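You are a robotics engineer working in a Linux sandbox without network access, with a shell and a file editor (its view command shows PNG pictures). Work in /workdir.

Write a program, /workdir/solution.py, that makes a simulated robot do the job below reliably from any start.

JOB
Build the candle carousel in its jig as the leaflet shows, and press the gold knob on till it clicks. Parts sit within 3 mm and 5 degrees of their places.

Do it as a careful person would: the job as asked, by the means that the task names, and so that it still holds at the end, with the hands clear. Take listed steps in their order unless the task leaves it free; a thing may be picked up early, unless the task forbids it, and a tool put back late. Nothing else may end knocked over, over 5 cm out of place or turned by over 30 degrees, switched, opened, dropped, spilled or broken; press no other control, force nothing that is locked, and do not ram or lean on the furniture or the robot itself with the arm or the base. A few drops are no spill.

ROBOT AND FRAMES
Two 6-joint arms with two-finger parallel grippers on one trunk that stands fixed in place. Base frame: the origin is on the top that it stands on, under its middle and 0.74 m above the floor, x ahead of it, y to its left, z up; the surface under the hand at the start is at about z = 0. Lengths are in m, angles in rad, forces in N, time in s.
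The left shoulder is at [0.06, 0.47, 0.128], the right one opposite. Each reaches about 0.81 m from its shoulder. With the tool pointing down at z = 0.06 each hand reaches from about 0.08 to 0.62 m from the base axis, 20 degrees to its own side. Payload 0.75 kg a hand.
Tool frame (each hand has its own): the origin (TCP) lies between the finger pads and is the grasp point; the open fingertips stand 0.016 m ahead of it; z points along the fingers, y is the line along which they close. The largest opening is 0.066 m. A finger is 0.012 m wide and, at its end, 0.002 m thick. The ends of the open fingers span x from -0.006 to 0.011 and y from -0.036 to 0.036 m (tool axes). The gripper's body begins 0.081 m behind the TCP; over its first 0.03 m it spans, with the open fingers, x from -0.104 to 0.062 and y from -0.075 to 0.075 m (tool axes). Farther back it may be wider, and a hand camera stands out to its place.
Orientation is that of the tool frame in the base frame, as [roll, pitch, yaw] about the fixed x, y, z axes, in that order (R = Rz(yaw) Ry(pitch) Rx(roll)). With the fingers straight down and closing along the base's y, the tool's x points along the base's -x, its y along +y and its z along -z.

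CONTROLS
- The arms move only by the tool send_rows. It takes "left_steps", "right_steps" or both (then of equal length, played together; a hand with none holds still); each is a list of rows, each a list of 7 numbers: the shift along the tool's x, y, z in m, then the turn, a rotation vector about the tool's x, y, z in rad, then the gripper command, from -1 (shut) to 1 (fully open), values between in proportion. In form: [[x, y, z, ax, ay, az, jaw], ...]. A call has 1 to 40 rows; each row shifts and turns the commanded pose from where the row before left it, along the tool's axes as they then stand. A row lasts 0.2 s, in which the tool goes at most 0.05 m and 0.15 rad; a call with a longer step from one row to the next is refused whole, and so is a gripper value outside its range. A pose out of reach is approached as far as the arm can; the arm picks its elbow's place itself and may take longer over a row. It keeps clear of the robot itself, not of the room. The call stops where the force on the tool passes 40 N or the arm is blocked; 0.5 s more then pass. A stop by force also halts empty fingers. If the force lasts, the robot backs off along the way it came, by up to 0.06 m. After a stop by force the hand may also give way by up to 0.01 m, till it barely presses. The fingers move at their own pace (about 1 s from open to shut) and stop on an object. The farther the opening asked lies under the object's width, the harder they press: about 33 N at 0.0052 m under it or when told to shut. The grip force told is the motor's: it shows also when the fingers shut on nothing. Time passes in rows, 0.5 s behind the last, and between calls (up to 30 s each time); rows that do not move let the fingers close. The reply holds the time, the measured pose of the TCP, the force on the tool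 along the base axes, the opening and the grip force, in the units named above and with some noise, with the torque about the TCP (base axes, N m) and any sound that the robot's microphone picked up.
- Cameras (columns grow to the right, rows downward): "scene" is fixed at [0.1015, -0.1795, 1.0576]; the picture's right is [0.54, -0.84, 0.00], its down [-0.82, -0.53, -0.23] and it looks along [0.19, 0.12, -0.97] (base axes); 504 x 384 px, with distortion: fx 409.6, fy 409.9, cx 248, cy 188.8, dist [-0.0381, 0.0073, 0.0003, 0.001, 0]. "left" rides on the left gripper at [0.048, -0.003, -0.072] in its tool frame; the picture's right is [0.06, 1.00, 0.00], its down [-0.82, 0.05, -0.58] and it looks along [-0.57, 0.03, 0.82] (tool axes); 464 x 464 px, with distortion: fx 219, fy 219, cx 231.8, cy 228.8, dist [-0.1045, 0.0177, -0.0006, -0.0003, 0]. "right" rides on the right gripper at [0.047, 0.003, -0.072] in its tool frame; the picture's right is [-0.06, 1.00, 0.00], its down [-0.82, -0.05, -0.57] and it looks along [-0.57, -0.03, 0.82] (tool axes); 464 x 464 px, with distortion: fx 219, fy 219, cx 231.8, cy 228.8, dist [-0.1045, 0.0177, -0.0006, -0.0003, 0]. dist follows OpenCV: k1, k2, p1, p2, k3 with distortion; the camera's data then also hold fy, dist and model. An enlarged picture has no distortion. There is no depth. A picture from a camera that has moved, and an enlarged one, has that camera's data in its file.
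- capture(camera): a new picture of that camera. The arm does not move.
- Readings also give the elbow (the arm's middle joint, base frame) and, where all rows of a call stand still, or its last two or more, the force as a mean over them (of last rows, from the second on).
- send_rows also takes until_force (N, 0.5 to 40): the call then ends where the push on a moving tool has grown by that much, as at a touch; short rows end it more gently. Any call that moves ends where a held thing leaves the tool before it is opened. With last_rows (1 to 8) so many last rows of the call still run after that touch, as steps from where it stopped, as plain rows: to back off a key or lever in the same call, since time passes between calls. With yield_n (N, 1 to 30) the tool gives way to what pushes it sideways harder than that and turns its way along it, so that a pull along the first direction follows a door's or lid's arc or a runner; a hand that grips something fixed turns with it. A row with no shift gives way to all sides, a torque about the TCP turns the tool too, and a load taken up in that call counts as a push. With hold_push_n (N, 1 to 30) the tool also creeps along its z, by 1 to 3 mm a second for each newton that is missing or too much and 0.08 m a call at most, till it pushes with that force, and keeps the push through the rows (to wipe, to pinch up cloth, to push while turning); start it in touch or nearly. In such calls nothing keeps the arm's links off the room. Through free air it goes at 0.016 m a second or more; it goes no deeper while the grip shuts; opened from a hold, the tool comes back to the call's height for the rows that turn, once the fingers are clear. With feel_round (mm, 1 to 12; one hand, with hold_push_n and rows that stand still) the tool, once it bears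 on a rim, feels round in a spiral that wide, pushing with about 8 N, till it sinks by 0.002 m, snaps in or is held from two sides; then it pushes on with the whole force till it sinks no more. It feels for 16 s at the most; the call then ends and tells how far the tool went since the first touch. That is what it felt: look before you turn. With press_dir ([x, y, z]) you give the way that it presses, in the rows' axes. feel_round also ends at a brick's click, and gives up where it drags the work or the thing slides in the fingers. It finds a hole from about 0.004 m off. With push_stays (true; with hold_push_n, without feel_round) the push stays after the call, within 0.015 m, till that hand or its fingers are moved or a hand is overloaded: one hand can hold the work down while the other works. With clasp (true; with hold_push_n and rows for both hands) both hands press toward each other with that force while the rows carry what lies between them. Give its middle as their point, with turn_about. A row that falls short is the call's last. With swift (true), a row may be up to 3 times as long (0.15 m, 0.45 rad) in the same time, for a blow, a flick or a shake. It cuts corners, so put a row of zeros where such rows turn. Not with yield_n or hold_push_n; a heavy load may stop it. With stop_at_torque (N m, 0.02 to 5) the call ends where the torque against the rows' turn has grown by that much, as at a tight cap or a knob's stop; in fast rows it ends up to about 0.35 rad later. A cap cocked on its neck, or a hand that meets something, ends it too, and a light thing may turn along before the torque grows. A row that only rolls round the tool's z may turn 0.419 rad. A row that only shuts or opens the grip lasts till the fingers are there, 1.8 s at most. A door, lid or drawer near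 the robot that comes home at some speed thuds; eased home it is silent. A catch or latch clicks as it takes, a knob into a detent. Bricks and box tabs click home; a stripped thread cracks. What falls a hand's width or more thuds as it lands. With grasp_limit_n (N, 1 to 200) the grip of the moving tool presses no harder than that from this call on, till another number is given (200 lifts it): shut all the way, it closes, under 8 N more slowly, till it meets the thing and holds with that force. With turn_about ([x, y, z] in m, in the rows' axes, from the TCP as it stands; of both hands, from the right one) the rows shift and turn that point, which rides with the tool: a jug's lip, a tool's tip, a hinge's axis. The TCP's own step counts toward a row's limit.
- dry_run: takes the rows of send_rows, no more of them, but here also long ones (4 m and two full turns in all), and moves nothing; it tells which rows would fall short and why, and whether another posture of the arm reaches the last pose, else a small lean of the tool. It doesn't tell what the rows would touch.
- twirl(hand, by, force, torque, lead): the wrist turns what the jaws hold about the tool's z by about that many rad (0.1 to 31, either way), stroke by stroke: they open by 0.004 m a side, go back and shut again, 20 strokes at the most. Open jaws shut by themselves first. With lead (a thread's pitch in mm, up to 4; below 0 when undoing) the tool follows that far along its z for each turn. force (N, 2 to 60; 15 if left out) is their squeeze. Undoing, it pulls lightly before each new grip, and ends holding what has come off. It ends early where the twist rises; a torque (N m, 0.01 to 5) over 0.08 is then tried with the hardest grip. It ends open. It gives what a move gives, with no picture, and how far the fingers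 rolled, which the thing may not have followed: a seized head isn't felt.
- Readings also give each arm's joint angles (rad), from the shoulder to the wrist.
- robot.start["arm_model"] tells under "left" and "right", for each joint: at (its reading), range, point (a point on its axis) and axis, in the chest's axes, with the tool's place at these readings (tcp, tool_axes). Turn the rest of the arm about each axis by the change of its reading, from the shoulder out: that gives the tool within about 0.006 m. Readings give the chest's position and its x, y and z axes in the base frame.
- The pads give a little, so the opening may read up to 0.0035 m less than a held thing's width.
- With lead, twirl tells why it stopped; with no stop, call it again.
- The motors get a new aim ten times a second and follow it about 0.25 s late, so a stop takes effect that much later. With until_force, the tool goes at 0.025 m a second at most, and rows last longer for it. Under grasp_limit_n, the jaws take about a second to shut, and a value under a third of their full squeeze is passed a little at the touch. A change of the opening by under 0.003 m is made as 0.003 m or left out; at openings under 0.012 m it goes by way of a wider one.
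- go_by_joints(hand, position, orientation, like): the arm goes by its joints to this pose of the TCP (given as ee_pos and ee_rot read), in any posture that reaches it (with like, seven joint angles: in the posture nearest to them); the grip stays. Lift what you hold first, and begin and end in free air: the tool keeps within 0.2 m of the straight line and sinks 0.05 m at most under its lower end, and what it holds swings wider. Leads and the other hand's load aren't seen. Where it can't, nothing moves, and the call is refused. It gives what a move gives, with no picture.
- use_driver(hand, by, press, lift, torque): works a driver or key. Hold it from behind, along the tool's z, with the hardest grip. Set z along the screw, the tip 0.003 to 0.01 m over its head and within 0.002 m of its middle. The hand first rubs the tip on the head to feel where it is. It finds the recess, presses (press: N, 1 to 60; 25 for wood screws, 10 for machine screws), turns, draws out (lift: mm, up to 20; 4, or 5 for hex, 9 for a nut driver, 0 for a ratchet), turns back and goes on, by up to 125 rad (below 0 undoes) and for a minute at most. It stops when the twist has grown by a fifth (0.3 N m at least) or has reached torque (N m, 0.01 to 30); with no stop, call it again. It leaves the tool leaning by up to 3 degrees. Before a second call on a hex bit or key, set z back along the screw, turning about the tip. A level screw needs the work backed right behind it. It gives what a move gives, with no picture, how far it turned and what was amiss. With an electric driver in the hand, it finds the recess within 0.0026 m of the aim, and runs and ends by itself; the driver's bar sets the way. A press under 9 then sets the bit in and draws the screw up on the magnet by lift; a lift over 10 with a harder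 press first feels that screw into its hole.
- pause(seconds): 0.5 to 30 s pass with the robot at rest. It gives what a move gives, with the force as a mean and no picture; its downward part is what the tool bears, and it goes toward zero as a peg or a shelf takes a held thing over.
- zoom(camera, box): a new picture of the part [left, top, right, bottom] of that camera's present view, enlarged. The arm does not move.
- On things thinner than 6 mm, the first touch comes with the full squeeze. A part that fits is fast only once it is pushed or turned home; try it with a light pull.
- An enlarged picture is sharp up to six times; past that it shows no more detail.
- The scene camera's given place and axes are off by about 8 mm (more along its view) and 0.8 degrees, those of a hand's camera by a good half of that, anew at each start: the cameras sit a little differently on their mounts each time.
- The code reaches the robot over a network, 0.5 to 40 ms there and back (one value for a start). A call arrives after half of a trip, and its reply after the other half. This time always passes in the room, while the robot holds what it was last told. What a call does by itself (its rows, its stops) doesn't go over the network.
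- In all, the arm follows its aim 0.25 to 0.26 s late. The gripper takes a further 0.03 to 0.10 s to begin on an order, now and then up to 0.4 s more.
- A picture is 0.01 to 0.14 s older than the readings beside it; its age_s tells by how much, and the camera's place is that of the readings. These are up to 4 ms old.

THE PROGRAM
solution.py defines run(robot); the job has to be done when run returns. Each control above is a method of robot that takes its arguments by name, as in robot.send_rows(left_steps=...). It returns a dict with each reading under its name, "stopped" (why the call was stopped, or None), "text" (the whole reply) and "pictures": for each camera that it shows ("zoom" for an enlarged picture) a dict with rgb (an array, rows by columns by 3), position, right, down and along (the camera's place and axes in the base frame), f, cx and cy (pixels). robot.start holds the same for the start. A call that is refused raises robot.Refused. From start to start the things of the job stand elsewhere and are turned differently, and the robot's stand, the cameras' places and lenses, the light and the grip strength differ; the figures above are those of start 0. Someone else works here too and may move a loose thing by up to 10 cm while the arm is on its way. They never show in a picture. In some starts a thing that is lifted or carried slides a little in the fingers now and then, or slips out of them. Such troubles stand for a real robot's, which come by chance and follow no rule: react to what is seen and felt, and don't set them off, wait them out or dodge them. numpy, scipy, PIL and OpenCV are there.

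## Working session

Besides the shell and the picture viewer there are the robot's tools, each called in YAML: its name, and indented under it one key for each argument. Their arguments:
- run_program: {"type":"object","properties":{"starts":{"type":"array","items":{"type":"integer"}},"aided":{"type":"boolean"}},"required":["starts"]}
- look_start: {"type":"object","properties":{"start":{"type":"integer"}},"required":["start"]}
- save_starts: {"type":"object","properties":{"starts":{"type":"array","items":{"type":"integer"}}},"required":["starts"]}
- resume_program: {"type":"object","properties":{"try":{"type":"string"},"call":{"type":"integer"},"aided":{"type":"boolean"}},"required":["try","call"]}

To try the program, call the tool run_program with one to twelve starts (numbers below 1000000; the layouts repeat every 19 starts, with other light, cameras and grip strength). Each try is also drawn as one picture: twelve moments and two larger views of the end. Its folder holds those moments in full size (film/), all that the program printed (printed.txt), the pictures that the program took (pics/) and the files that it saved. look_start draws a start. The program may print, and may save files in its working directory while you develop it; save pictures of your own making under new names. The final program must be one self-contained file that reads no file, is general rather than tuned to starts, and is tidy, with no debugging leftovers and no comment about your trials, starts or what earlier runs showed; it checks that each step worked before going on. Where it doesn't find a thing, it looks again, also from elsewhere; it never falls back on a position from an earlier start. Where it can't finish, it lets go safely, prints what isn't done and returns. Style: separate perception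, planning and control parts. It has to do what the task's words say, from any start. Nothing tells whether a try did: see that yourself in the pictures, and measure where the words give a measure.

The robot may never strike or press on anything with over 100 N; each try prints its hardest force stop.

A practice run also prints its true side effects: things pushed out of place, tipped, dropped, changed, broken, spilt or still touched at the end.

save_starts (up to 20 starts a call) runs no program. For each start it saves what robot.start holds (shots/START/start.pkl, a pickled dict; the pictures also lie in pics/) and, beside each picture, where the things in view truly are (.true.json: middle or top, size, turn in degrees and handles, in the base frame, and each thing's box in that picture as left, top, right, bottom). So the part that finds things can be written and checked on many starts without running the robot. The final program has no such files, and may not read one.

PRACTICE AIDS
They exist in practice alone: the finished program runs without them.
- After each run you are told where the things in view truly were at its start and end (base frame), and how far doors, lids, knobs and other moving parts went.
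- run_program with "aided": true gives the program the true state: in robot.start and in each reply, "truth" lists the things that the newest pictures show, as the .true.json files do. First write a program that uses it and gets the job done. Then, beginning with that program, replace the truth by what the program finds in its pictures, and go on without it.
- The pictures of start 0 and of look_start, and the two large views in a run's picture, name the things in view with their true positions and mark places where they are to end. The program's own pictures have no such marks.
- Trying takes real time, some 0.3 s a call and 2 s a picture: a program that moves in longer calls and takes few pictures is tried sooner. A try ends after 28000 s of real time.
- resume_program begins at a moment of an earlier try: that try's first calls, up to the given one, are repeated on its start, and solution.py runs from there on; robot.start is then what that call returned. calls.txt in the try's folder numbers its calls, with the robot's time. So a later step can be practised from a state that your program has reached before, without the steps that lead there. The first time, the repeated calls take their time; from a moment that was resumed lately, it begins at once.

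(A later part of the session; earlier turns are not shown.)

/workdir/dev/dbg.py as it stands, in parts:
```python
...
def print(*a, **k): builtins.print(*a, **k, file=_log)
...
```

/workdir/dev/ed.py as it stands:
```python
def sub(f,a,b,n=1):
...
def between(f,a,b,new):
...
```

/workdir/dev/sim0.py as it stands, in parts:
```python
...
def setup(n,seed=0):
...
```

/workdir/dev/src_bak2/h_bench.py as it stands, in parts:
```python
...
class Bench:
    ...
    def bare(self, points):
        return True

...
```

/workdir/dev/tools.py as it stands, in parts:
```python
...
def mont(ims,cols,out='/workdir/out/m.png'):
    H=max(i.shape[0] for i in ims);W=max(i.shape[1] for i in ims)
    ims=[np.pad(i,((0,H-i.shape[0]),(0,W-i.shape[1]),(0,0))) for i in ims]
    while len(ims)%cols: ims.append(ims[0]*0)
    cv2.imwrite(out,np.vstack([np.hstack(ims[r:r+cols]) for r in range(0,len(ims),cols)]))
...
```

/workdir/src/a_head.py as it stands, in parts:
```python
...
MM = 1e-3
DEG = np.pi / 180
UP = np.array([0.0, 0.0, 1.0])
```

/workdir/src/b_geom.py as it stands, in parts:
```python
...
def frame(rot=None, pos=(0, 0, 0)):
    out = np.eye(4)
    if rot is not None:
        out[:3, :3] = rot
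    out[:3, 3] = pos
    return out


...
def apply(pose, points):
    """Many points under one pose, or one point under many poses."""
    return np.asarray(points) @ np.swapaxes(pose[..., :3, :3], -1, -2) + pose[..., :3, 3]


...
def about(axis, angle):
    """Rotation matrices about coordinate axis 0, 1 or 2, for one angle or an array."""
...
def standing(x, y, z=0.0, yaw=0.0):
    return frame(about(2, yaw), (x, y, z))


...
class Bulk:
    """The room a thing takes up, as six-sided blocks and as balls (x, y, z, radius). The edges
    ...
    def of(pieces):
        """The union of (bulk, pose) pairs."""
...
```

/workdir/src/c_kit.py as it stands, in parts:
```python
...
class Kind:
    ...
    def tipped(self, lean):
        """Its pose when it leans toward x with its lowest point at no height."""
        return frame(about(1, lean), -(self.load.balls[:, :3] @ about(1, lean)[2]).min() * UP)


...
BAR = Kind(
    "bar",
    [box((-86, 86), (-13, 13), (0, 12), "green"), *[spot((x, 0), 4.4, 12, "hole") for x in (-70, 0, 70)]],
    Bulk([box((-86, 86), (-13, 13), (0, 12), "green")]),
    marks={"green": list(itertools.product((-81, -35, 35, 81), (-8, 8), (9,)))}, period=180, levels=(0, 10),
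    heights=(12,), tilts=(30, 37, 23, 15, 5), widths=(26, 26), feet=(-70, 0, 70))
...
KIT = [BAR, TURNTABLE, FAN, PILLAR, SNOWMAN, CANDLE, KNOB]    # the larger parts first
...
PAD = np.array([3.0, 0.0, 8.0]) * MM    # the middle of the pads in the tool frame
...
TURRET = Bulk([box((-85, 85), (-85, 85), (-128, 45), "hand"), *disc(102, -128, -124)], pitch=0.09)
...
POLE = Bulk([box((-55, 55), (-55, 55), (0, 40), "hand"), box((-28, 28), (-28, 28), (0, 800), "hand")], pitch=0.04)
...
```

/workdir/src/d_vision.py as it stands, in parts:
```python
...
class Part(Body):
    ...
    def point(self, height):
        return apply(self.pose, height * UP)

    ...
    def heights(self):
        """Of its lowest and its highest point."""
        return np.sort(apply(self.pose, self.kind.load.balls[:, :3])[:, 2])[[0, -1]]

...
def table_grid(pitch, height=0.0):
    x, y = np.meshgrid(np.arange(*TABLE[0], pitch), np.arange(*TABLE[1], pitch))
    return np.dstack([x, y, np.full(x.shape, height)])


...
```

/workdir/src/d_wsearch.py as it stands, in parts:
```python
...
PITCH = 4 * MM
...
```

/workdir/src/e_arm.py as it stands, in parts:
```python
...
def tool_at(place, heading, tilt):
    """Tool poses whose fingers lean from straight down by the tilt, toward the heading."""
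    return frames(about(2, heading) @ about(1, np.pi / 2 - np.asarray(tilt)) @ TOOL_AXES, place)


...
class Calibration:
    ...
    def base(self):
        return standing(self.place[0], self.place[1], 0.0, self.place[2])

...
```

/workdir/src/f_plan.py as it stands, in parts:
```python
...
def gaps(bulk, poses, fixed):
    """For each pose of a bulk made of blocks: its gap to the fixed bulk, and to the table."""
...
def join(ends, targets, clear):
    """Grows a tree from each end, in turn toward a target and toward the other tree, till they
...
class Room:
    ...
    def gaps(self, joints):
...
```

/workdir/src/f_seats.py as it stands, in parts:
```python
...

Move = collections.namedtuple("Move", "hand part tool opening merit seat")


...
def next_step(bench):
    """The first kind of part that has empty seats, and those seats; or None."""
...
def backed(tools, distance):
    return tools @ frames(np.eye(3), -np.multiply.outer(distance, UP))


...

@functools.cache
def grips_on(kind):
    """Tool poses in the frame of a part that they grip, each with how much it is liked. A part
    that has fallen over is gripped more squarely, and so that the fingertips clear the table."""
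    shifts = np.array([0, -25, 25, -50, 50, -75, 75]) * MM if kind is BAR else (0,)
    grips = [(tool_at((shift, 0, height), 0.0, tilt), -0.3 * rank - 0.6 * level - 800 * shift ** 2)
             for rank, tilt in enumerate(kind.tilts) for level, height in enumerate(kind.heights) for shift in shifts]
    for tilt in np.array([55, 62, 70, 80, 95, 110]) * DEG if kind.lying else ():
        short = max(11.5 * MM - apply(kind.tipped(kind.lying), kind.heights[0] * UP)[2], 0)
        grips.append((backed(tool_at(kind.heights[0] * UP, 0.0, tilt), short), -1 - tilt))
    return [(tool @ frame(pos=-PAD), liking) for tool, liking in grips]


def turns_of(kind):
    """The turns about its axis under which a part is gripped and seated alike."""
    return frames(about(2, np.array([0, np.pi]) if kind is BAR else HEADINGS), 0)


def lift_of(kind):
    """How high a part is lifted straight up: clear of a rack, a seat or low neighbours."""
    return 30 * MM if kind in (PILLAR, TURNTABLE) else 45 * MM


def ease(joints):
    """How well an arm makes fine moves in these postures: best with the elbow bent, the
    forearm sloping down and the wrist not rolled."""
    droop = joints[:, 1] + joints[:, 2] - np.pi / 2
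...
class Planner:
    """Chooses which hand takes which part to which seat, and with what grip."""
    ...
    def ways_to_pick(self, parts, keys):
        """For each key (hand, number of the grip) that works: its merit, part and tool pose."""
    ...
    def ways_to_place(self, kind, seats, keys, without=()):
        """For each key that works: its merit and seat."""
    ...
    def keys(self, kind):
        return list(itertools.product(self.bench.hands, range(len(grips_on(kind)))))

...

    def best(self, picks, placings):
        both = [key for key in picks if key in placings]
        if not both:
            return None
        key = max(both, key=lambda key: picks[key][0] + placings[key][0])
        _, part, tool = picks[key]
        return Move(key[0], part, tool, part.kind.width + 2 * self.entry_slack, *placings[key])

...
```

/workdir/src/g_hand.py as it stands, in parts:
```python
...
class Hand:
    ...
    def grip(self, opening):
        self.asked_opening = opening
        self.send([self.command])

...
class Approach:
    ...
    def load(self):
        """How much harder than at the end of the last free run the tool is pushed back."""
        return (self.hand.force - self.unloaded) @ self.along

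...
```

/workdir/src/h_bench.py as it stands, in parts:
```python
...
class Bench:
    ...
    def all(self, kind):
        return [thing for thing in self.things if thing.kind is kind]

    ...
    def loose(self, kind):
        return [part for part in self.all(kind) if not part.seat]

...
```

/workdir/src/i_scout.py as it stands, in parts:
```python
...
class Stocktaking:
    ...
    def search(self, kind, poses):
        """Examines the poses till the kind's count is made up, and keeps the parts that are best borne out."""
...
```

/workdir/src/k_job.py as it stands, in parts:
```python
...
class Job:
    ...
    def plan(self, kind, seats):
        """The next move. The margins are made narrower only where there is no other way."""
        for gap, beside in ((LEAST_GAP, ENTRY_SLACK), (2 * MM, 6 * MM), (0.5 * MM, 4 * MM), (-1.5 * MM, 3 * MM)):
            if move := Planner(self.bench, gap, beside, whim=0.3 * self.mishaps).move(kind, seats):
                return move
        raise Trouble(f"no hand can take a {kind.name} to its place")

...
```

```bash
cd /workdir && grep -A16 "^stock" runs/032_start5/log.txt | sed -n '/call 600/,+16p' | cut -c1-120; tail -25 runs/032_start5/printed.txt | cut -c1-200
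```

```text
stock 14 views cpu 18 t=952 call 600
     base [327.19  19.77   0.  ] lean 0.0 yaw -0 sup 0.83
     leaflet [641.9  -45.68   1.49] lean 0.4 yaw -0 sup 0.57
     bar [333.26 375.41  -1.46] lean 1.4 yaw -21 sup 0.97
     fan [ 165.95 -206.61    0.3 ] lean 0.3 yaw -1 sup 0.79
     pillar [382.19 176.84   6.89] lean 0.1 yaw -0 sup 0.57
     pillar [382.32 242.9    7.16] lean 0.1 yaw 0 sup 0.57
     snowman [339.79  48.09  34.09] lean 0.0 yaw -125 sup 1.08 seated
     snowman [296.61  16.18  34.07] lean 0.0 yaw 143 sup 1.09 seated
     candle [ 457.71 -123.01    3.96] lean 0.4 yaw 0 sup 0.86
     candle [ 458.27 -177.73    3.94] lean 0.7 yaw -0 sup 0.87
     candle [ 457.62 -231.      3.57] lean 1.8 yaw -0 sup 0.91
     candle [ 458.24 -286.42    3.69] lean 1.6 yaw -0 sup 0.92
     knob [481.09 157.69  -0.74] lean 0.4 yaw -23 sup 0.91
     turntable [327.41  19.67  26.08] lean 0.0 yaw -54 sup 1.07 seated
     snowman [493.61  24.02  13.77] lean 94.7 yaw -94 sup 0.85
slow survey 24
```

```bash
cd /workdir && ls runs/032_start3/fit*.jpg | sed -n '1p;$p'; sed -n 150,326p runs/032_start3/log.txt | grep -B3 "^watch" | tail -32 | cut -c1-60 | grep -B1 "^watch"; python3 - <<'E'
import pickle
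L=pickle.load(open('/workdir/dev/layouts.pkl','rb'))
print([(n,[round(x,3) for x in t['centre'][:2]]) for n in range(19) for t in L[n] if 'leaflet' in t['name']])
E
```

```text
runs/032_start3/fit001.jpg
runs/032_start3/fit143.jpg
  fit 91 fitting: snowman 0.72 [ 0.03  0.5   0.38  2.18  0.9
watch 0.72 d=2.7 [137.78 162.66  58.28] w=19.0 fz=-2.7  t=78
--
  fit 96 fitting: snowman 0.31 [-7.17  2.89 -1.56  4.24  8.7
watch 0.46 d=3.2 (array([ 5.68, 27.61]), 'lean 2.2') w=19.0 
--
  fit 101 fitting: snowman 0.40 [ 4.58  0.01 -0.01 -0.26 -7.
watch 0.46 d=3.0 (array([2.79, 8.77]), 'lean 3.0') w=19.0 fz
--
  fit 106 fitting: snowman 0.52 [ 3.87  0.38 -0.27  0.09 -7.
watch 0.52 d=2.9 (array([3.48, 8.17]), 'lean 3.5') w=19.0 fz
--
  fit 111 fitting: snowman 0.44 [ 2.69  0.07  1.19 -0.43 -4.
watch 0.46 d=1.4 (array([0.73, 9.2 ]), 'lean 1.5') w=19.0 fz
--
  fit 116 fitting: snowman 0.48 [-5.67  1.5  -2.61  3.48 10.
watch 0.55 d=0.7 (array([0.99, 4.93]), 'lean 2.4') w=19.0 fz
--
  fit 121 fitting: snowman 0.47 [-5.01  1.07 -1.66  3.55  9.
watch 0.50 d=1.3 (array([1.28, 7.8 ]), 'lean 1.5') w=19.0 fz
[(2, [0.679, -0.03]), (3, [0.679, 0.02]), (5, [0.643, -0.044]), (8, [0.675, 0.019]), (10, [0.672, 0.035]), (11, [0.679, -0.13]), (16, [0.624, -0.037]), (17, [0.631, -0.046])]
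```

```bash
cd /workdir && python3 - <<'E'
import cv2,numpy as np
ims=[cv2.imread(f'runs/032_start3/fit{n:03d}.jpg') for n in (91,117,122,127)]
print([i.shape for i in ims])
w=1400
ims=[cv2.resize(i,(w,int(i.shape[0]*w/i.shape[1]))) if i.shape[1]>w else np.pad(i,((0,0),(0,w-i.shape[1]),(0,0))) for i in ims]
cv2.imwrite('/tmp/m.png',np.vstack(ims))
E
```

```text
[(464, 928, 3), (464, 2320, 3), (464, 2320, 3), (464, 2320, 3)]
```

View /tmp/m.png

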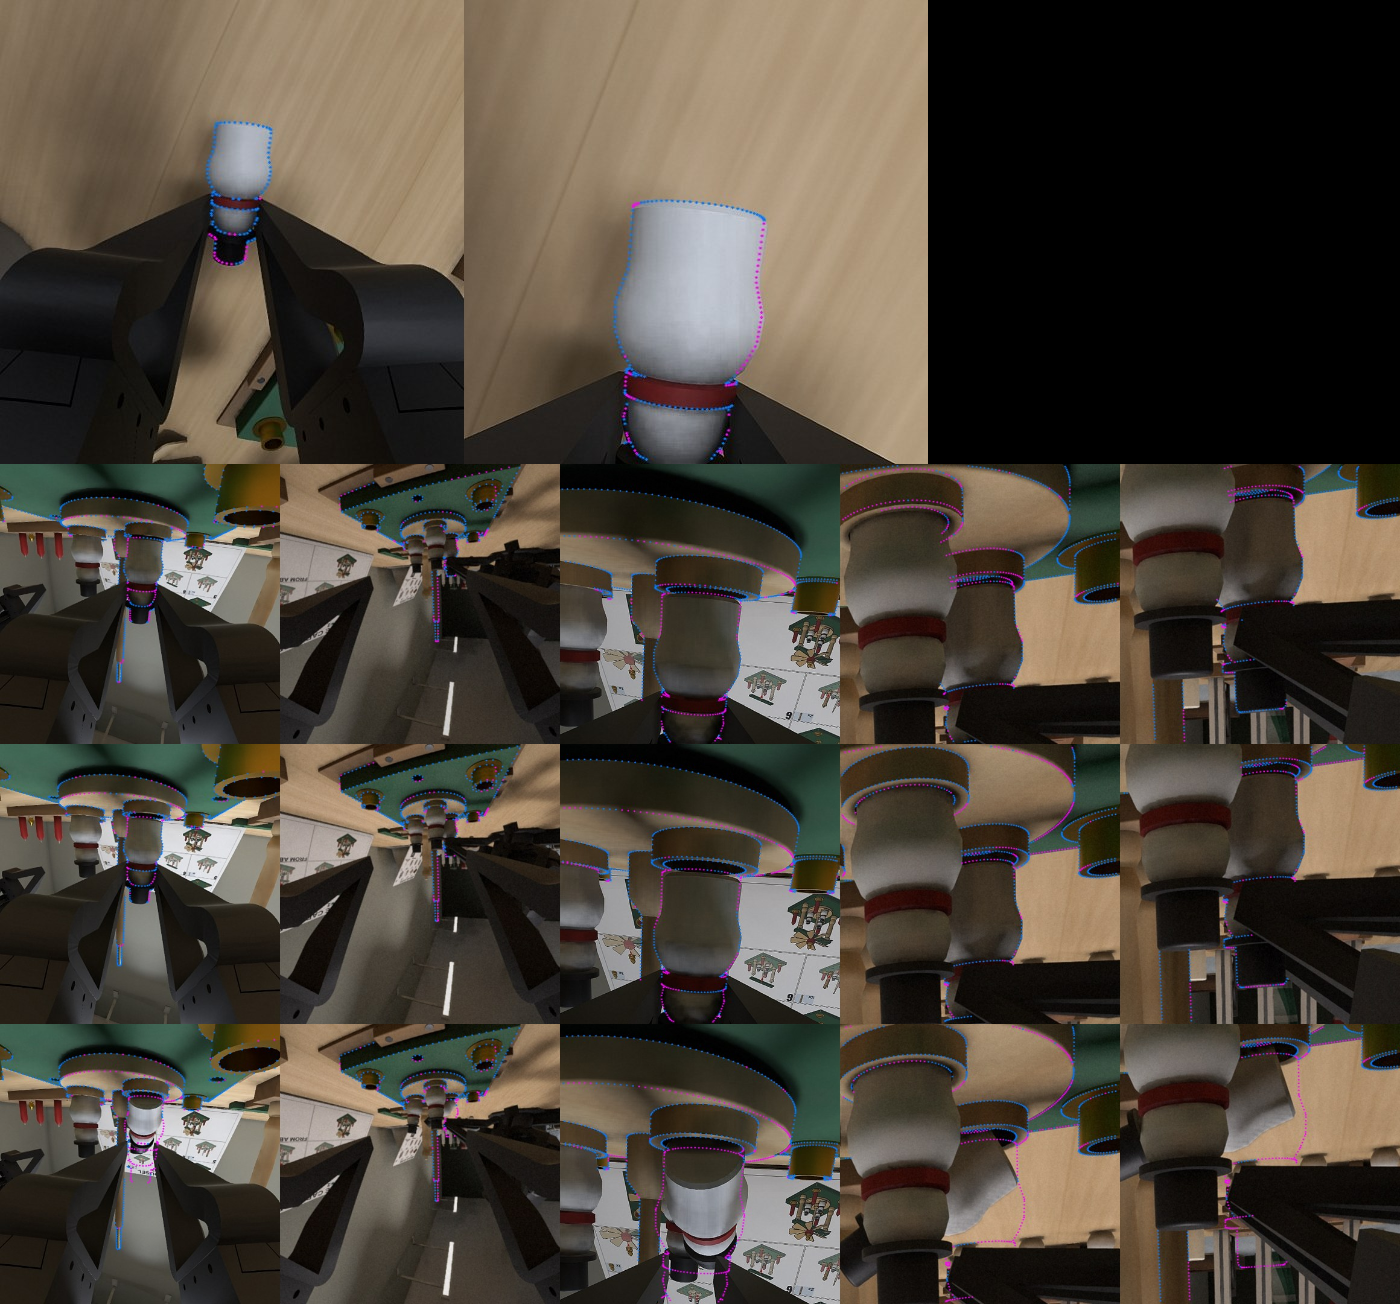

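```bash
cd /workdir && cat dev/sl.py; grep -H "slipped out\|can't be made out\|left the tool\|leaves" runs/0[12]*/log.txt 2>/dev/null | grep '!!!!!' | cut -c1-190 | head -50
```

```text
import sys,glob,re
for r in sys.argv[1:]:
  for d in sorted(glob.glob(f'/workdir/runs/{r}_start*'),key=lambda d:int(d.split('_start')[1])):
    out=[];n=0
    for l in open(d+'/log.txt'):
        if l.startswith('====='): k=l.split()[1][:2]; n=0; tilt=re.search(r'tilt (\d+)',l)[1]
        if l.startswith('watch'):
            n+=1; x=float(re.search(r'd=([\d.]+)',l)[1])
            if x>2.5: out.append(f'{k}#{n}:{x:.0f}')
        if 'held thing left' in l and l.startswith('!'): out.append(f'{k}#{n}:DROP')
    print(d.split('/')[-1],' '.join(out))
runs/022_start19/log.txt:!!!!! the right arm was stopped: stopped in row 9 (right hand): the held thing left the tool; the commanded pose is now the measured one
runs/022_start20/log.txt:!!!!! the left arm was stopped: stopped in row 12 (left hand): the held thing left the tool; the commanded pose is now the measured one
runs/022_start33/log.txt:!!!!! the left arm was stopped: stopped in row 4 (left hand): the held thing left the tool; the commanded pose is now the measured one
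runs/023_start18/log.txt:!!!!! the right arm was stopped: stopped in row 9 (right hand): the held thing left the tool; the commanded pose is now the measured one
runs/028_start18/log.txt:!!!!! the fan can't be made out in the fingers @ watch call 910
runs/028_start18/log.txt:!!!!! the fan can't be made out in the fingers @ watch call 917
runs/028_start18/log.txt:!!!!! the fan can't be made out in the fingers @ watch call 924
runs/028_start20/log.txt:!!!!! the right arm was stopped: stopped in row 5 (right hand): the held thing left the tool; the commanded pose is now the measured one @ make/lift/line/follow/send
runs/028_start33/log.txt:!!!!! the right arm was stopped: stopped in row 19 (right hand): the held thing left the tool; the commanded pose is now the measured one @ make/place/carry/go/trave
runs/029_start18/log.txt:!!!!! the fan can't be made out in the fingers @ watch call 199
runs/029_start18/log.txt:!!!!! the fan can't be made out in the fingers @ watch call 206
```

```bash
cd /workdir && python3 dev/sl.py 022 023 024 025 026 027 028 2>&1 | awk 'NF>1' | cut -c1-220; ls runs | sed 's/_start.*//' | sort | uniq -c | tr '\n' ' '
```

```text
Traceback (most recent call last):
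  File "/workdir/dev/sl.py", line 6, in <module>
    if l.startswith('====='): k=l.split()[1][:2]; n=0; tilt=re.search(r'tilt (\d+)',l)[1]
TypeError: 'NoneType' object is not subscriptable
     12 021      10 022       8 023      10 025       4 026       8 027       6 028       3 029       6 030       4 031       5 032 
```

```bash
cd /workdir && sed -i "s/; tilt=re.search(r'tilt (\\\\d+)',l)\[1\]//" dev/sl.py && python3 dev/sl.py 021 022 023 025 026 027 028 030 032 2>&1 | awk 'NF>1' | cut -c1-200
```

```text
Traceback (most recent call last):
  File "/workdir/dev/sl.py", line 8, in <module>
    n+=1; x=float(re.search(r'd=([\d.]+)',l)[1])
TypeError: 'NoneType' object is not subscriptable
```

```bash
cd /workdir && python3 dev/sl.py 025 026 027 028 030 032 2>&1 | awk 'NF>1' | cut -c1-200;  python3 dev/sl.py 022 023 2>&1 | awk 'NF>1' | cut -c1-200
```

```text
026_start40 ca#3:3 pi#5:3
026_start41 ca#1:4
026_start42 ca#1:3 ca#1:3 ba#1:3
026_start43 sn#1:3 ca#1:3 ca#5:3 ca#1:3
027_start41 kn#1:6
027_start42 ca#1:3 ca#1:3
027_start44 sn#1:3 ca#1:6 ca#2:6
027_start45 tu#3:3 ca#1:4
027_start46 sn#1:7 ca#1:3 ca#1:3
027_start47 ca#1:9 pi#1:4
027_start48 ca#1:4 ca#1:3 kn#1:5
027_start49 ca#1:5 ca#2:5 ca#1:3
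028_start18 ca#1:4 ca#1:4 pi#2:3 fa#1:11
028_start19 tu#2:3 ca#1:3 ca#1:3 fa#1:12 fa#2:3
028_start20 fa#0:DROP
028_start23 ca#1:3
028_start24 sn#1:4 ca#1:3
028_start33 sn#1:DROP ca#1:4
030_start50 ca#1:4 ca#2:4 ca#1:3
030_start52 tu#1:4 tu#2:6 sn#1:4 ca#1:4 ca#4:3 ca#6:4 ca#7:3 ca#9:7 ca#10:4 ca#11:3 ca#3:3
030_start53 tu#2:3 ca#1:4 ca#1:3 ca#2:3 ca#1:3 pi#2:5
030_start54 ca#1:3 ca#1:3 pi#1:3 pi#2:3 kn#1:4
030_start55 pi#1:3
032_start3 sn#1:3 sn#2:3 sn#3:3 sn#4:3
032_start5 tu#1:3 tu#2:4
032_start6 tu#1:24 sn#2:3 ca#1:4 pi#1:3
032_start8 tu#1:3 ca#1:3 pi#1:3 pi#1:84 pi#2:78 pi#5:3 ba#1:3 fa#1:3 kn#1:4
032_start10 ca#1:25 ca#2:3 ca#1:5 ca#2:4 pi#2:31 sn#1:4 sn#2:3 sn#2:4 sn#2:4 sn#1:5 sn#2:55 sn#1:5 sn#4:3 sn#5:10 sn#6:5 sn#8:3 sn#16:3 sn#18:3 sn#19:5 sn#23:3
Traceback (most recent call last):
  File "/workdir/dev/sl.py", line 8, in <module>
    n+=1; x=float(re.search(r'd=([\d.]+)',l)[1])
TypeError: 'NoneType' object is not subscriptable
```

```bash
cd /workdir && cat > dev/fs.py <<'E'
import sys,glob,re
for r in sys.argv[1:]:
  for d in sorted(glob.glob(f'/workdir/runs/{r}_start*'),key=lambda d:int(d.split('_start')[1])):
    out=[]
    for blk in open(d+'/log.txt').read().split('===== ')[1:]:
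        blk=blk.split('\nstock')[0]
        m=re.search(r'inspect .* lean ([\d.]+)',blk)
        if m and float(m[1])>25:
            h=blk.split('\n')[0].split(); bad=re.findall(r'!!!!! ([^@\n]*)',blk)
            out.append(f"{h[0][:2]}>{h[2][:2]}:"+('ok' if not bad else bad[0][:38]+('(ok)' if 'Mishap' not in blk else '')))
    if out: print(d.split('/')[-1],' | '.join(out))
E
python3 dev/fs.py 022 023 025 026 027 028 030 032
```

```text
028_start33 sn>Se:ok
030_start50 ca>Se:ok
030_start52 tu>Se:the turntable isn't where it was  | tu>Se:ok
032_start3 tu>Se:ok | sn>Se:the snowman can't be made out in the f
032_start5 tu>Se:ok
032_start6 sn>Se:ok
032_start8 pi>Se:ok | pi>Se:the fingers don't get round the pillar | pi>Sp:the fingers don't get round the pillar | pi>Sp:the fingers don't get round the pillar | pi>Se:ok
032_start10 sn>Se:the snowman doesn't sit right 
```

```bash
cd /workdir && cat dev/tools.py | head -40; sed -n 1,200p src/d_vision.py | grep -n "^class\|^def\|^    def" ; grep -n "class Part" -A62 src/d_vision.py
```

```text
import pickle,sys,os,glob,time,json
G={}
def load(*names):
    if G: return G
    fs=sorted(glob.glob('/workdir/src/*.py'))
    for f in fs:
        if not names or os.path.basename(f)[0] in names: exec(compile(open(f).read(),f,'exec'),G)
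    return G
import numpy as np,cv2
np.set_printoptions(precision=2,suppress=True,linewidth=200)
def camT(p):
    M=np.eye(4);R=np.c_[p['right'],p['down'],p['along']];u,_,v=np.linalg.svd(R);M[:3,:3]=u@v;M[:3,3]=p['position'];return M
def overlay(view,traces,sc=2,found=True):
    im=cv2.resize(view.rgb.astype(np.uint8)[...,::-1],None,fx=sc,fy=sc,interpolation=cv2.INTER_CUBIC).copy()
    for t in traces:
        if t.view is not view: continue
        t.update()
        ok=(np.abs(t.misses()[0])<1.2)&(t.weight>.1) if hasattr(t,'found') and found else np.ones(len(t.pixels),bool)
        for p,o,pl in zip(t.pixels,ok,t.plain):
            cv2.circle(im,tuple(int(x) for x in ((p+.5)*sc-.5)*16),int(16*max(1,sc*.6)),((255,255,0) if pl else (255,0,0)) if o else (255,0,255),-1,cv2.LINE_AA,4)
    return im
def mont(ims,cols,out='/workdir/out/m.png'):
    H=max(i.shape[0] for i in ims);W=max(i.shape[1] for i in ims)
    ims=[np.pad(i,((0,H-i.shape[0]),(0,W-i.shape[1]),(0,0))) for i in ims]
    while len(ims)%cols: ims.append(ims[0]*0)
    cv2.imwrite(out,np.vstack([np.hstack(ims[r:r+cols]) for r in range(0,len(ims),cols)]))
def logpics(run):
    return [e for e in pickle.load(open(f'/workdir/runs/{run}/log.pkl','rb')) if e['tag']=='pic']
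def runpic(run,n):
    f=glob.glob(f'/workdir/runs/{run}/pics/{n}*.png')[0]
    p={k:(np.array(v) if isinstance(v,list) else v) for k,v in json.load(open(f[:-4]+'.json')).items()}
    p['rgb']=cv2.imread(f)[...,::-1].copy();return p
def adjust(groups,make,P,keys,reaches=(4,3,2,2,2),sig=1.0):
    """groups: list of (views,scene,[bodies using the shape]); refines P[keys] jointly with poses"""
    from scipy.spatial import cKDTree
    g=G
    for reach in reaches:
        A=np.eye(len(keys))/sig**2;b=np.zeros(len(keys))
        sol=make(P); per=[make({**P,k:P[k]+1e-3}) for k in keys]
        for views,scene,bodies in groups:
12:class Body:
16:    def __init__(self, solids, pose):
20:    def shadow(self, places):
25:class Part(Body):
26:    def __init__(self, kind, pose, seat=None):
30:    def point(self, height):
34:    def middle(self):
38:    def marks(self):
42:    def heights(self):
47:    def upright(self):
51:    def fallen(self):
55:    def credit(self):
59:    def shadow(self, places):
66:    def overlaps(self, other):
70:    def aligned(self, other):
77:def doubt(shift, turning):
82:def firmness(doubts, axes=np.eye(3)):
88:def resting_doubt(part):
98:class View:
102:    def __init__(self, picture, lens, riders=()):
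110:    def project(self, points):
117:    def distort(self, xy):
125:    def rays(self, pixels):
133:    def eye(self):
136:    def on_level(self, pixels, height):
141:    def inside(self, pixels, margin=0):
145:    def looks(self, blur):
152:    def slopes(self, blur):
158:def sample(image, pixels):
163:def cast(bodies, eye, rays):
180:class Trace:
183:    def __init__(self, view, body, scene, pitch=5.0):
25:class Part(Body):
26-    def __init__(self, kind, pose, seat=None):
27-        super().__init__(kind.solids, pose)
28-        self.kind, self.seat = kind, seat
29-
30-    def point(self, height):
31-        return apply(self.pose, height * UP)
32-
33-    @property
34-    def middle(self):
35-        return apply(self.pose, self.kind.centre)
36-
37-    @property
38-    def marks(self):
39-        return apply(self.pose, self.kind.marks)
40-
41-    @property
42-    def heights(self):
43-        """Of its lowest and its highest point."""
44-        return np.sort(apply(self.pose, self.kind.load.balls[:, :3])[:, 2])[[0, -1]]
45-
46-    @property
47-    def upright(self):
48-        return lean_of(self.pose) < 4 * DEG
49-
50-    @property
51-    def fallen(self):
52-        return lean_of(self.pose) > FALLEN
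53-
54-    @property
55-    def credit(self):
56-        """Its support, less something if it has fallen over, which is the less likely."""
57-        return self.support - 0.1 * (lean_of(self.pose) > 10 * DEG)
58-
59-    def shadow(self, places):
60-        if not self.fallen:
61-            return 0.0
62-        along = np.clip(apply(inverse(self.pose), places)[:, 2:], 0, self.kind.height)
63-        away = self.point(0) + along * self.pose[:3, 2] - places
64-        return 0.6 * self.kind.least_width * away[:, 2] / np.maximum(norm(away), MM) ** 2
65-
66-    def overlaps(self, other):
67-        return (norm(self.marks[:, None] - other.marks).min() < 11 * MM
68-                or norm(self.middle - other.middle) < 0.6 * min(self.kind.radius, other.kind.radius))
69-
70-    def aligned(self, other):
71-        """Its pose; a round part's is turned about its axis to be most like the other pose."""
72-        if self.kind is BAR:
73-            return self.pose
74-        return frame(swing(other[:3, 2], self.pose[:3, 2]) @ other[:3, :3], self.pose[:3, 3])
75-
76-
77-def doubt(shift, turning):
78-    """Six standard deviations of a pose, from mm and degrees."""
79-    return np.r_[np.broadcast_to(shift, 3) * MM, np.broadcast_to(turning, 3) * DEG]
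80-
81-
82-def firmness(doubts, axes=np.eye(3)):
83-    """The inverse covariance of a pose whose doubts hold along the given axes."""
84-    axes = np.kron(np.eye(2), axes)
85-    return doubts if doubts.ndim == 2 else axes @ np.diag(doubts ** -2.0) @ axes.T
86-
87-
```

```bash
cd /workdir && cp -r src dev/src_bak6 && cat > dev/mc.py <<'E'
"""how often is a fallen part recoverable by the planner? python3 mc.py kinds seeds"""
from sim0 import *
import sim0
KINDS={k.name[:2]:k for k in KIT}
def stage(n,kind,rng):
    robot,b=setup(n); b.bare[:]=True
    g=table_grid(PITCH); b.bare[(np.abs(g[...,1])>.40)|(g[...,0]<.1)]=False
    job=Job.__new__(Job); job.bench=b; job.mishaps=0
    extra=rng.integers(kind.count)
    while True:
        k,seats=next_step(b)
        if k is kind:
            if not extra: break
            extra-=1
        p=b.loose(k)[rng.integers(len(b.loose(k)))]; s=seats[rng.integers(len(seats))]; p.pose,p.seat=s.pose,s
    p=b.loose(kind)[rng.integers(len(b.loose(kind)))]; a=p.point(0)*(1,1,0)
    others=Bulk.of([(o.kind.bulk,o.pose) for o in b.things if o is not p]+[(POLE,frame())]+[(TURRET,h.arm.root) for h in b.hands])
    for _ in range(500):
        u=rng.uniform(-.5,1); c=a+max(u,0)*(b.base.point(0)-a)+rng.normal(0,.03,3)*(1,1,0)
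        q=standing(0,0,0,rng.uniform(-np.pi,np.pi))@kind.tipped(kind.lying); q[:2,3]+=(c-apply(q,kind.centre))[:2]
        if (np.abs(c-b.base.point(0))[:2]<.08).all(): q[2,3]+=.0235
        if gaps(kind.load,q[None],others)[0,0]>-.001 and c[0]>.03: p.pose=q; return job,p
    return None,None
def attempt(job,p):
    b=job.bench; out=[]
    for _ in range(7):
        try: m=job.plan(*next_step(b))
        except Trouble: return False,out
        out.append(m.part.kind.name[:2]+('S' if isinstance(m.seat,Spot) else ''))
        m.part.pose,m.part.seat=m.seat.pose,(None if isinstance(m.seat,Spot) else m.seat)
        if p.seat: return True,out
    return False,out
if __name__=='__main__':
  for k in sys.argv[1].split(','):
    res=[]; t=time.time()
    for seed in eval(sys.argv[2]):
        rng=np.random.default_rng(seed); job,p=stage(seed%19,KINDS[k],rng)
        if job is None: continue
        q=p.pose; ok,out=attempt(job,p); res.append((ok,any('S' in o for o in out)))
        if not ok: print(' ',k,seed,(apply(q,p.kind.centre)/MM).round(),'rel',((apply(q,p.kind.centre)-job.bench.base.point(0))[:2]/MM).round(),'axis',round(np.arctan2(q[1,2],q[0,2])/DEG),out,flush=True)
    print(k,'fail',sum(not r[0] for r in res),'relay',sum(r[1] for r in res),'of',len(res),f'{time.time()-t:.0f}s',flush=True)
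E
cd dev && export OMP_NUM_THREADS=1 OPENBLAS_NUM_THREADS=1 && (timeout 560 python3 mc.py sn,pi,tu "range(38)" > /tmp/o1 2>&1 & timeout 560 python3 mc.py ca,kn "range(38)" > /tmp/o2 2>&1; wait); cat /tmp/o1 /tmp/o2
```

```text
  sn 5 [337. 222.  13.] rel [  7. 202.] axis 142 []
  sn 8 [523.  35.  13.] rel [193.  15.] axis -113 []
sn fail 2 relay 8 of 38 24s
  pi 0 [380.  55.  11.] rel [ 50. 185.] axis -135 []
  pi 2 [393. 176.  11.] rel [ 63. 206.] axis -126 []
  pi 4 [354. -57.  11.] rel [ 24. 123.] axis 0 []
  pi 8 [410. 209.  11.] rel [ 80. 189.] axis -87 []
  pi 11 [383.  49.  11.] rel [ 53. 179.] axis -47 ['pi']
  pi 13 [362.  89.  11.] rel [ 32. 169.] axis 100 []
  pi 17 [363. 133.  11.] rel [ 33. 113.] axis -14 []
  pi 20 [368. 190.  11.] rel [ 38. 170.] axis -12 []
  pi 28 [376. 198.  11.] rel [ 46. 178.] axis -8 []
  pi 31 [420.  99.  11.] rel [ 90. 129.] axis 174 []
  pi 36 [350. 144.  11.] rel [ 20. 124.] axis -9 ['pi']
pi fail 11 relay 3 of 38 16s
tu fail 0 relay 0 of 38 3s
ca fail 0 relay 7 of 38 39s
  kn 0 [ 255. -162.   35.] rel [-75. -32.] axis 114 []
  kn 1 [401.  24.  35.] rel [71.  4.] axis 91 []
  kn 2 [550.  11.  11.] rel [220.  41.] axis 22 []
  kn 4 [ 295. -255.   35.] rel [-35. -75.] axis 145 []
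  kn 6 [455. -33.  11.] rel [125.  -3.] axis -161 []
  kn 13 [ 406. -106.   35.] rel [ 76. -26.] axis -77 []
  kn 21 [468.  -8.  11.] rel [138.  22.] axis -109 []
  kn 25 [491. -54.  11.] rel [161. -24.] axis 46 []
  kn 26 [402. -64.  35.] rel [72. 16.] axis 2 []
  kn 32 [458. -84.  11.] rel [128.  -4.] axis 18 []
  kn 33 [360. -15.  35.] rel [ 30. -35.] axis -36 []
  kn 34 [ 395. -179.   35.] rel [65.  1.] axis 180 []
  kn 35 [399.   8.  35.] rel [ 69. -12.] axis -170 []
  kn 37 [ 452. -167.   11.] rel [122. -37.] axis -111 []
kn fail 14 relay 9 of 38 16s
```

```bash
cd /workdir/dev && cat > mc2.py <<'E'
from mc import *
import matplotlib
E
cat > mc2.py <<'E'
from mc import *
ims=[]
for a in sys.argv[1:]:
    k,seed=a.split(':'); seed=int(seed); rng=np.random.default_rng(seed); job,p=stage(seed%19,KINDS[k],rng); b=job.bench
    P=Planner(b,-1.5*MM,3*MM); keys=P.keys(p.kind); picks=P.ways_to_pick([p],keys); pl=P.ways_to_place(p.kind,next_step(b)[1],keys,[p])
    print(a,'picks',[(h.side[0],n) for h,n in picks][:8],'placings',len(pl))
    im=np.full((350,350,3),255,np.uint8); c=p.middle
    def px(v): return (int(175-(v[1]-c[1])*700),int(175-(v[0]-c[0])*700))
    for t in b.things:
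        B=Bulk.of([((t.kind.load if t.kind in KIT else t.kind.bulk),t.pose)]); pts=np.array([px(v) for v in B.balls[:,:3]])
        cv2.polylines(im,[cv2.convexHull(pts)],True,(0,0,255) if t is p else (0,120,0) if t.seat else (90,90,90),1)
    cv2.circle(im,px(p.point(0)),3,(255,0,0),-1); cv2.putText(im,a,(5,15),0,.5,(0,0,0)); ims.append(im)
mont(ims,4,'/tmp/m.png')
E
python3 mc2.py sn:5 sn:8 pi:0 pi:2 pi:4 pi:8 pi:13 pi:17 pi:20 pi:28 pi:31 kn:2 kn:6 kn:21 kn:25 kn:37
```

```text
sn:5 picks [] placings 28
sn:8 picks [] placings 28
pi:0 picks [] placings 19
pi:2 picks [] placings 28
pi:4 picks [] placings 15
pi:8 picks [] placings 30
pi:13 picks [] placings 24
pi:17 picks [] placings 30
pi:20 picks [] placings 29
pi:28 picks [] placings 29
pi:31 picks [] placings 30
kn:2 picks [] placings 17
kn:6 picks [] placings 17
kn:21 picks [] placings 17
kn:25 picks [] placings 17
kn:37 picks [] placings 14
```

View /tmp/m.png

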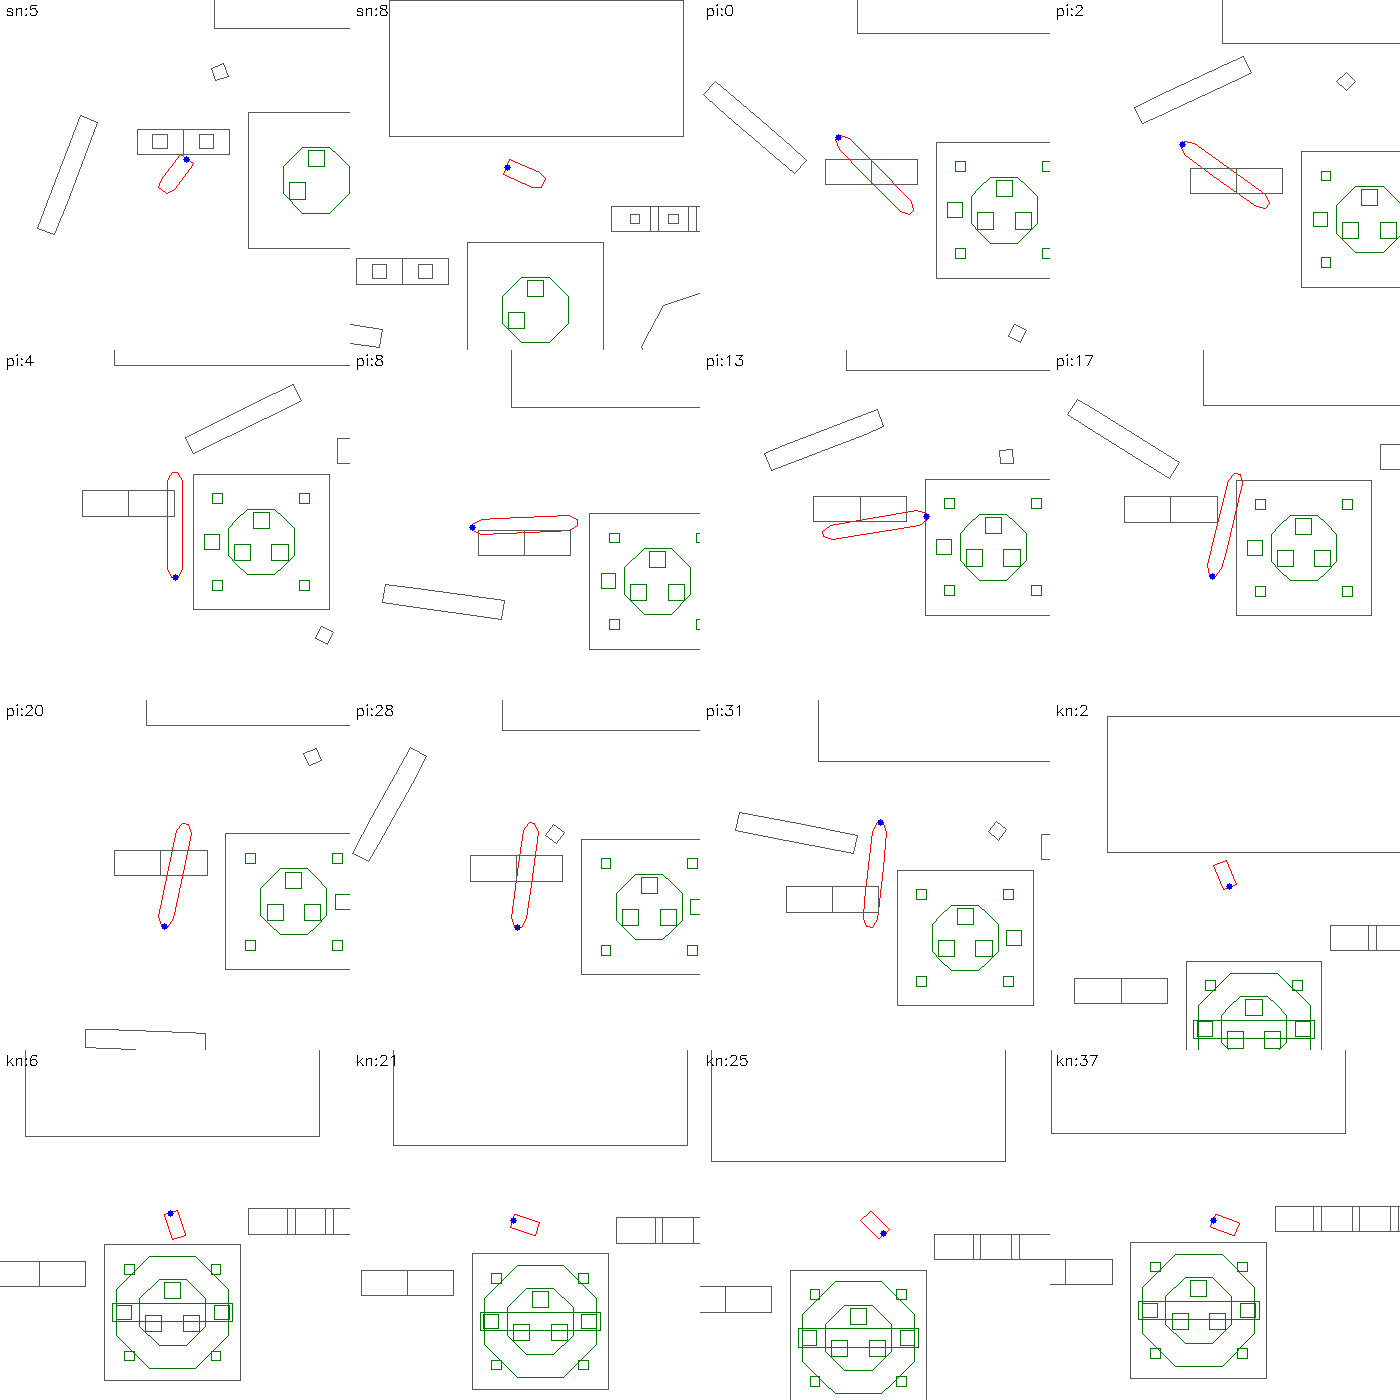

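```bash
cd /workdir/dev && cat ed.py && python3 - <<'E'
from ed import *
sub('f_seats.py','''Move = collections.namedtuple("Move", "hand part tool opening merit seat")
''','''Grip = collections.namedtuple("Grip", "height tilt shift skew liking")
Move = collections.namedtuple("Move", "hand part tool opening merit seat")
''')
between('f_seats.py','@functools.cache\ndef grips_on','def turns_of','''def grips_on(kind):
    """The usual grips on a part. One that has fallen over is gripped more squarely."""
    shifts = np.array([0, -25, 25, -50, 50, -75, 75]) * MM if kind is BAR else (0,)
    return ([Grip(height, tilt, shift, 0, -0.3 * rank - 0.6 * level - 800 * shift ** 2)
             for rank, tilt in enumerate(kind.tilts) for level, height in enumerate(kind.heights) for shift in shifts]
            + [Grip(kind.heights[0], tilt, 0, 0, -1 - tilt) for tilt in np.array([55, 62, 70, 80, 95, 110]) * DEG if kind.lying])


def rescue_grips(kind):
    """More grips for a fallen part that is hard to get at. A skew one turns it as the fingers shut."""
    return [Grip(height, tilt * DEG, 0, skew * DEG, -2 - abs(skew) / 15)
            for height in (*kind.heights, *kind.spare) for tilt in range(45, 140, 15) for skew in (0, -18, 18, -35, 35)
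            if kind.lying]


@functools.cache
def tool_for(kind, grip):
    """A grip's tool pose in the frame of the part. A square one lets the fingertips clear the table that it lies on."""
    short = 11.5 * MM - apply(kind.tipped(kind.lying), grip.height * UP)[2] if kind.lying and grip.tilt > 54 * DEG else 0
    tool = tool_at((grip.shift, 0, grip.height), 0.0, grip.tilt)
    tool[:3, :3] = about(0, grip.skew) @ tool[:3, :3]
    return backed(tool, max(short, 0)) @ frame(pos=-PAD)


''')
E
grep -n "grips_on" ../src/*.py *.py | grep -v "^src_bak" | cut -c1-140
```

```text
def sub(f,a,b,n=1):
    f='/workdir/src/'+f.removesuffix('.py')+'.py'; s=open(f).read(); assert s.count(a)==n,(f,a,s.count(a)); open(f,'w').write(s.replace(a,b))
def between(f,a,b,new):
    f='/workdir/src/'+f.removesuffix('.py')+'.py'; s=open(f).read(); assert s.count(a)==1,(f,a,s.count(a)); i=s.index(a); j=s.index(b,i) if b else len(s); open(f,'w').write(s[:i]+new+s[j:])
../src/f_seats.py:103:def grips_on(kind):
../src/f_seats.py:192:            for number, (grip, liking) in enumerate(grips_on(kind)):
../src/f_seats.py:204:            for seat, (number, (grip, _)) in itertools.product(seats, enumerate(grips_on(kind))):
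../src/f_seats.py:212:        return list(itertools.product(self.bench.hands, range(len(grips_on(kind)))))
w4.py:14:  for gp,_ in grips_on(KNOB):
x6.py:11:        FAN.heights,FAN.tilts=np.array([hgt])*MM,np.array([tilt])*DEG; grips_on.cache_clear(); o=f"EXP {hgt} {tilt}"
```

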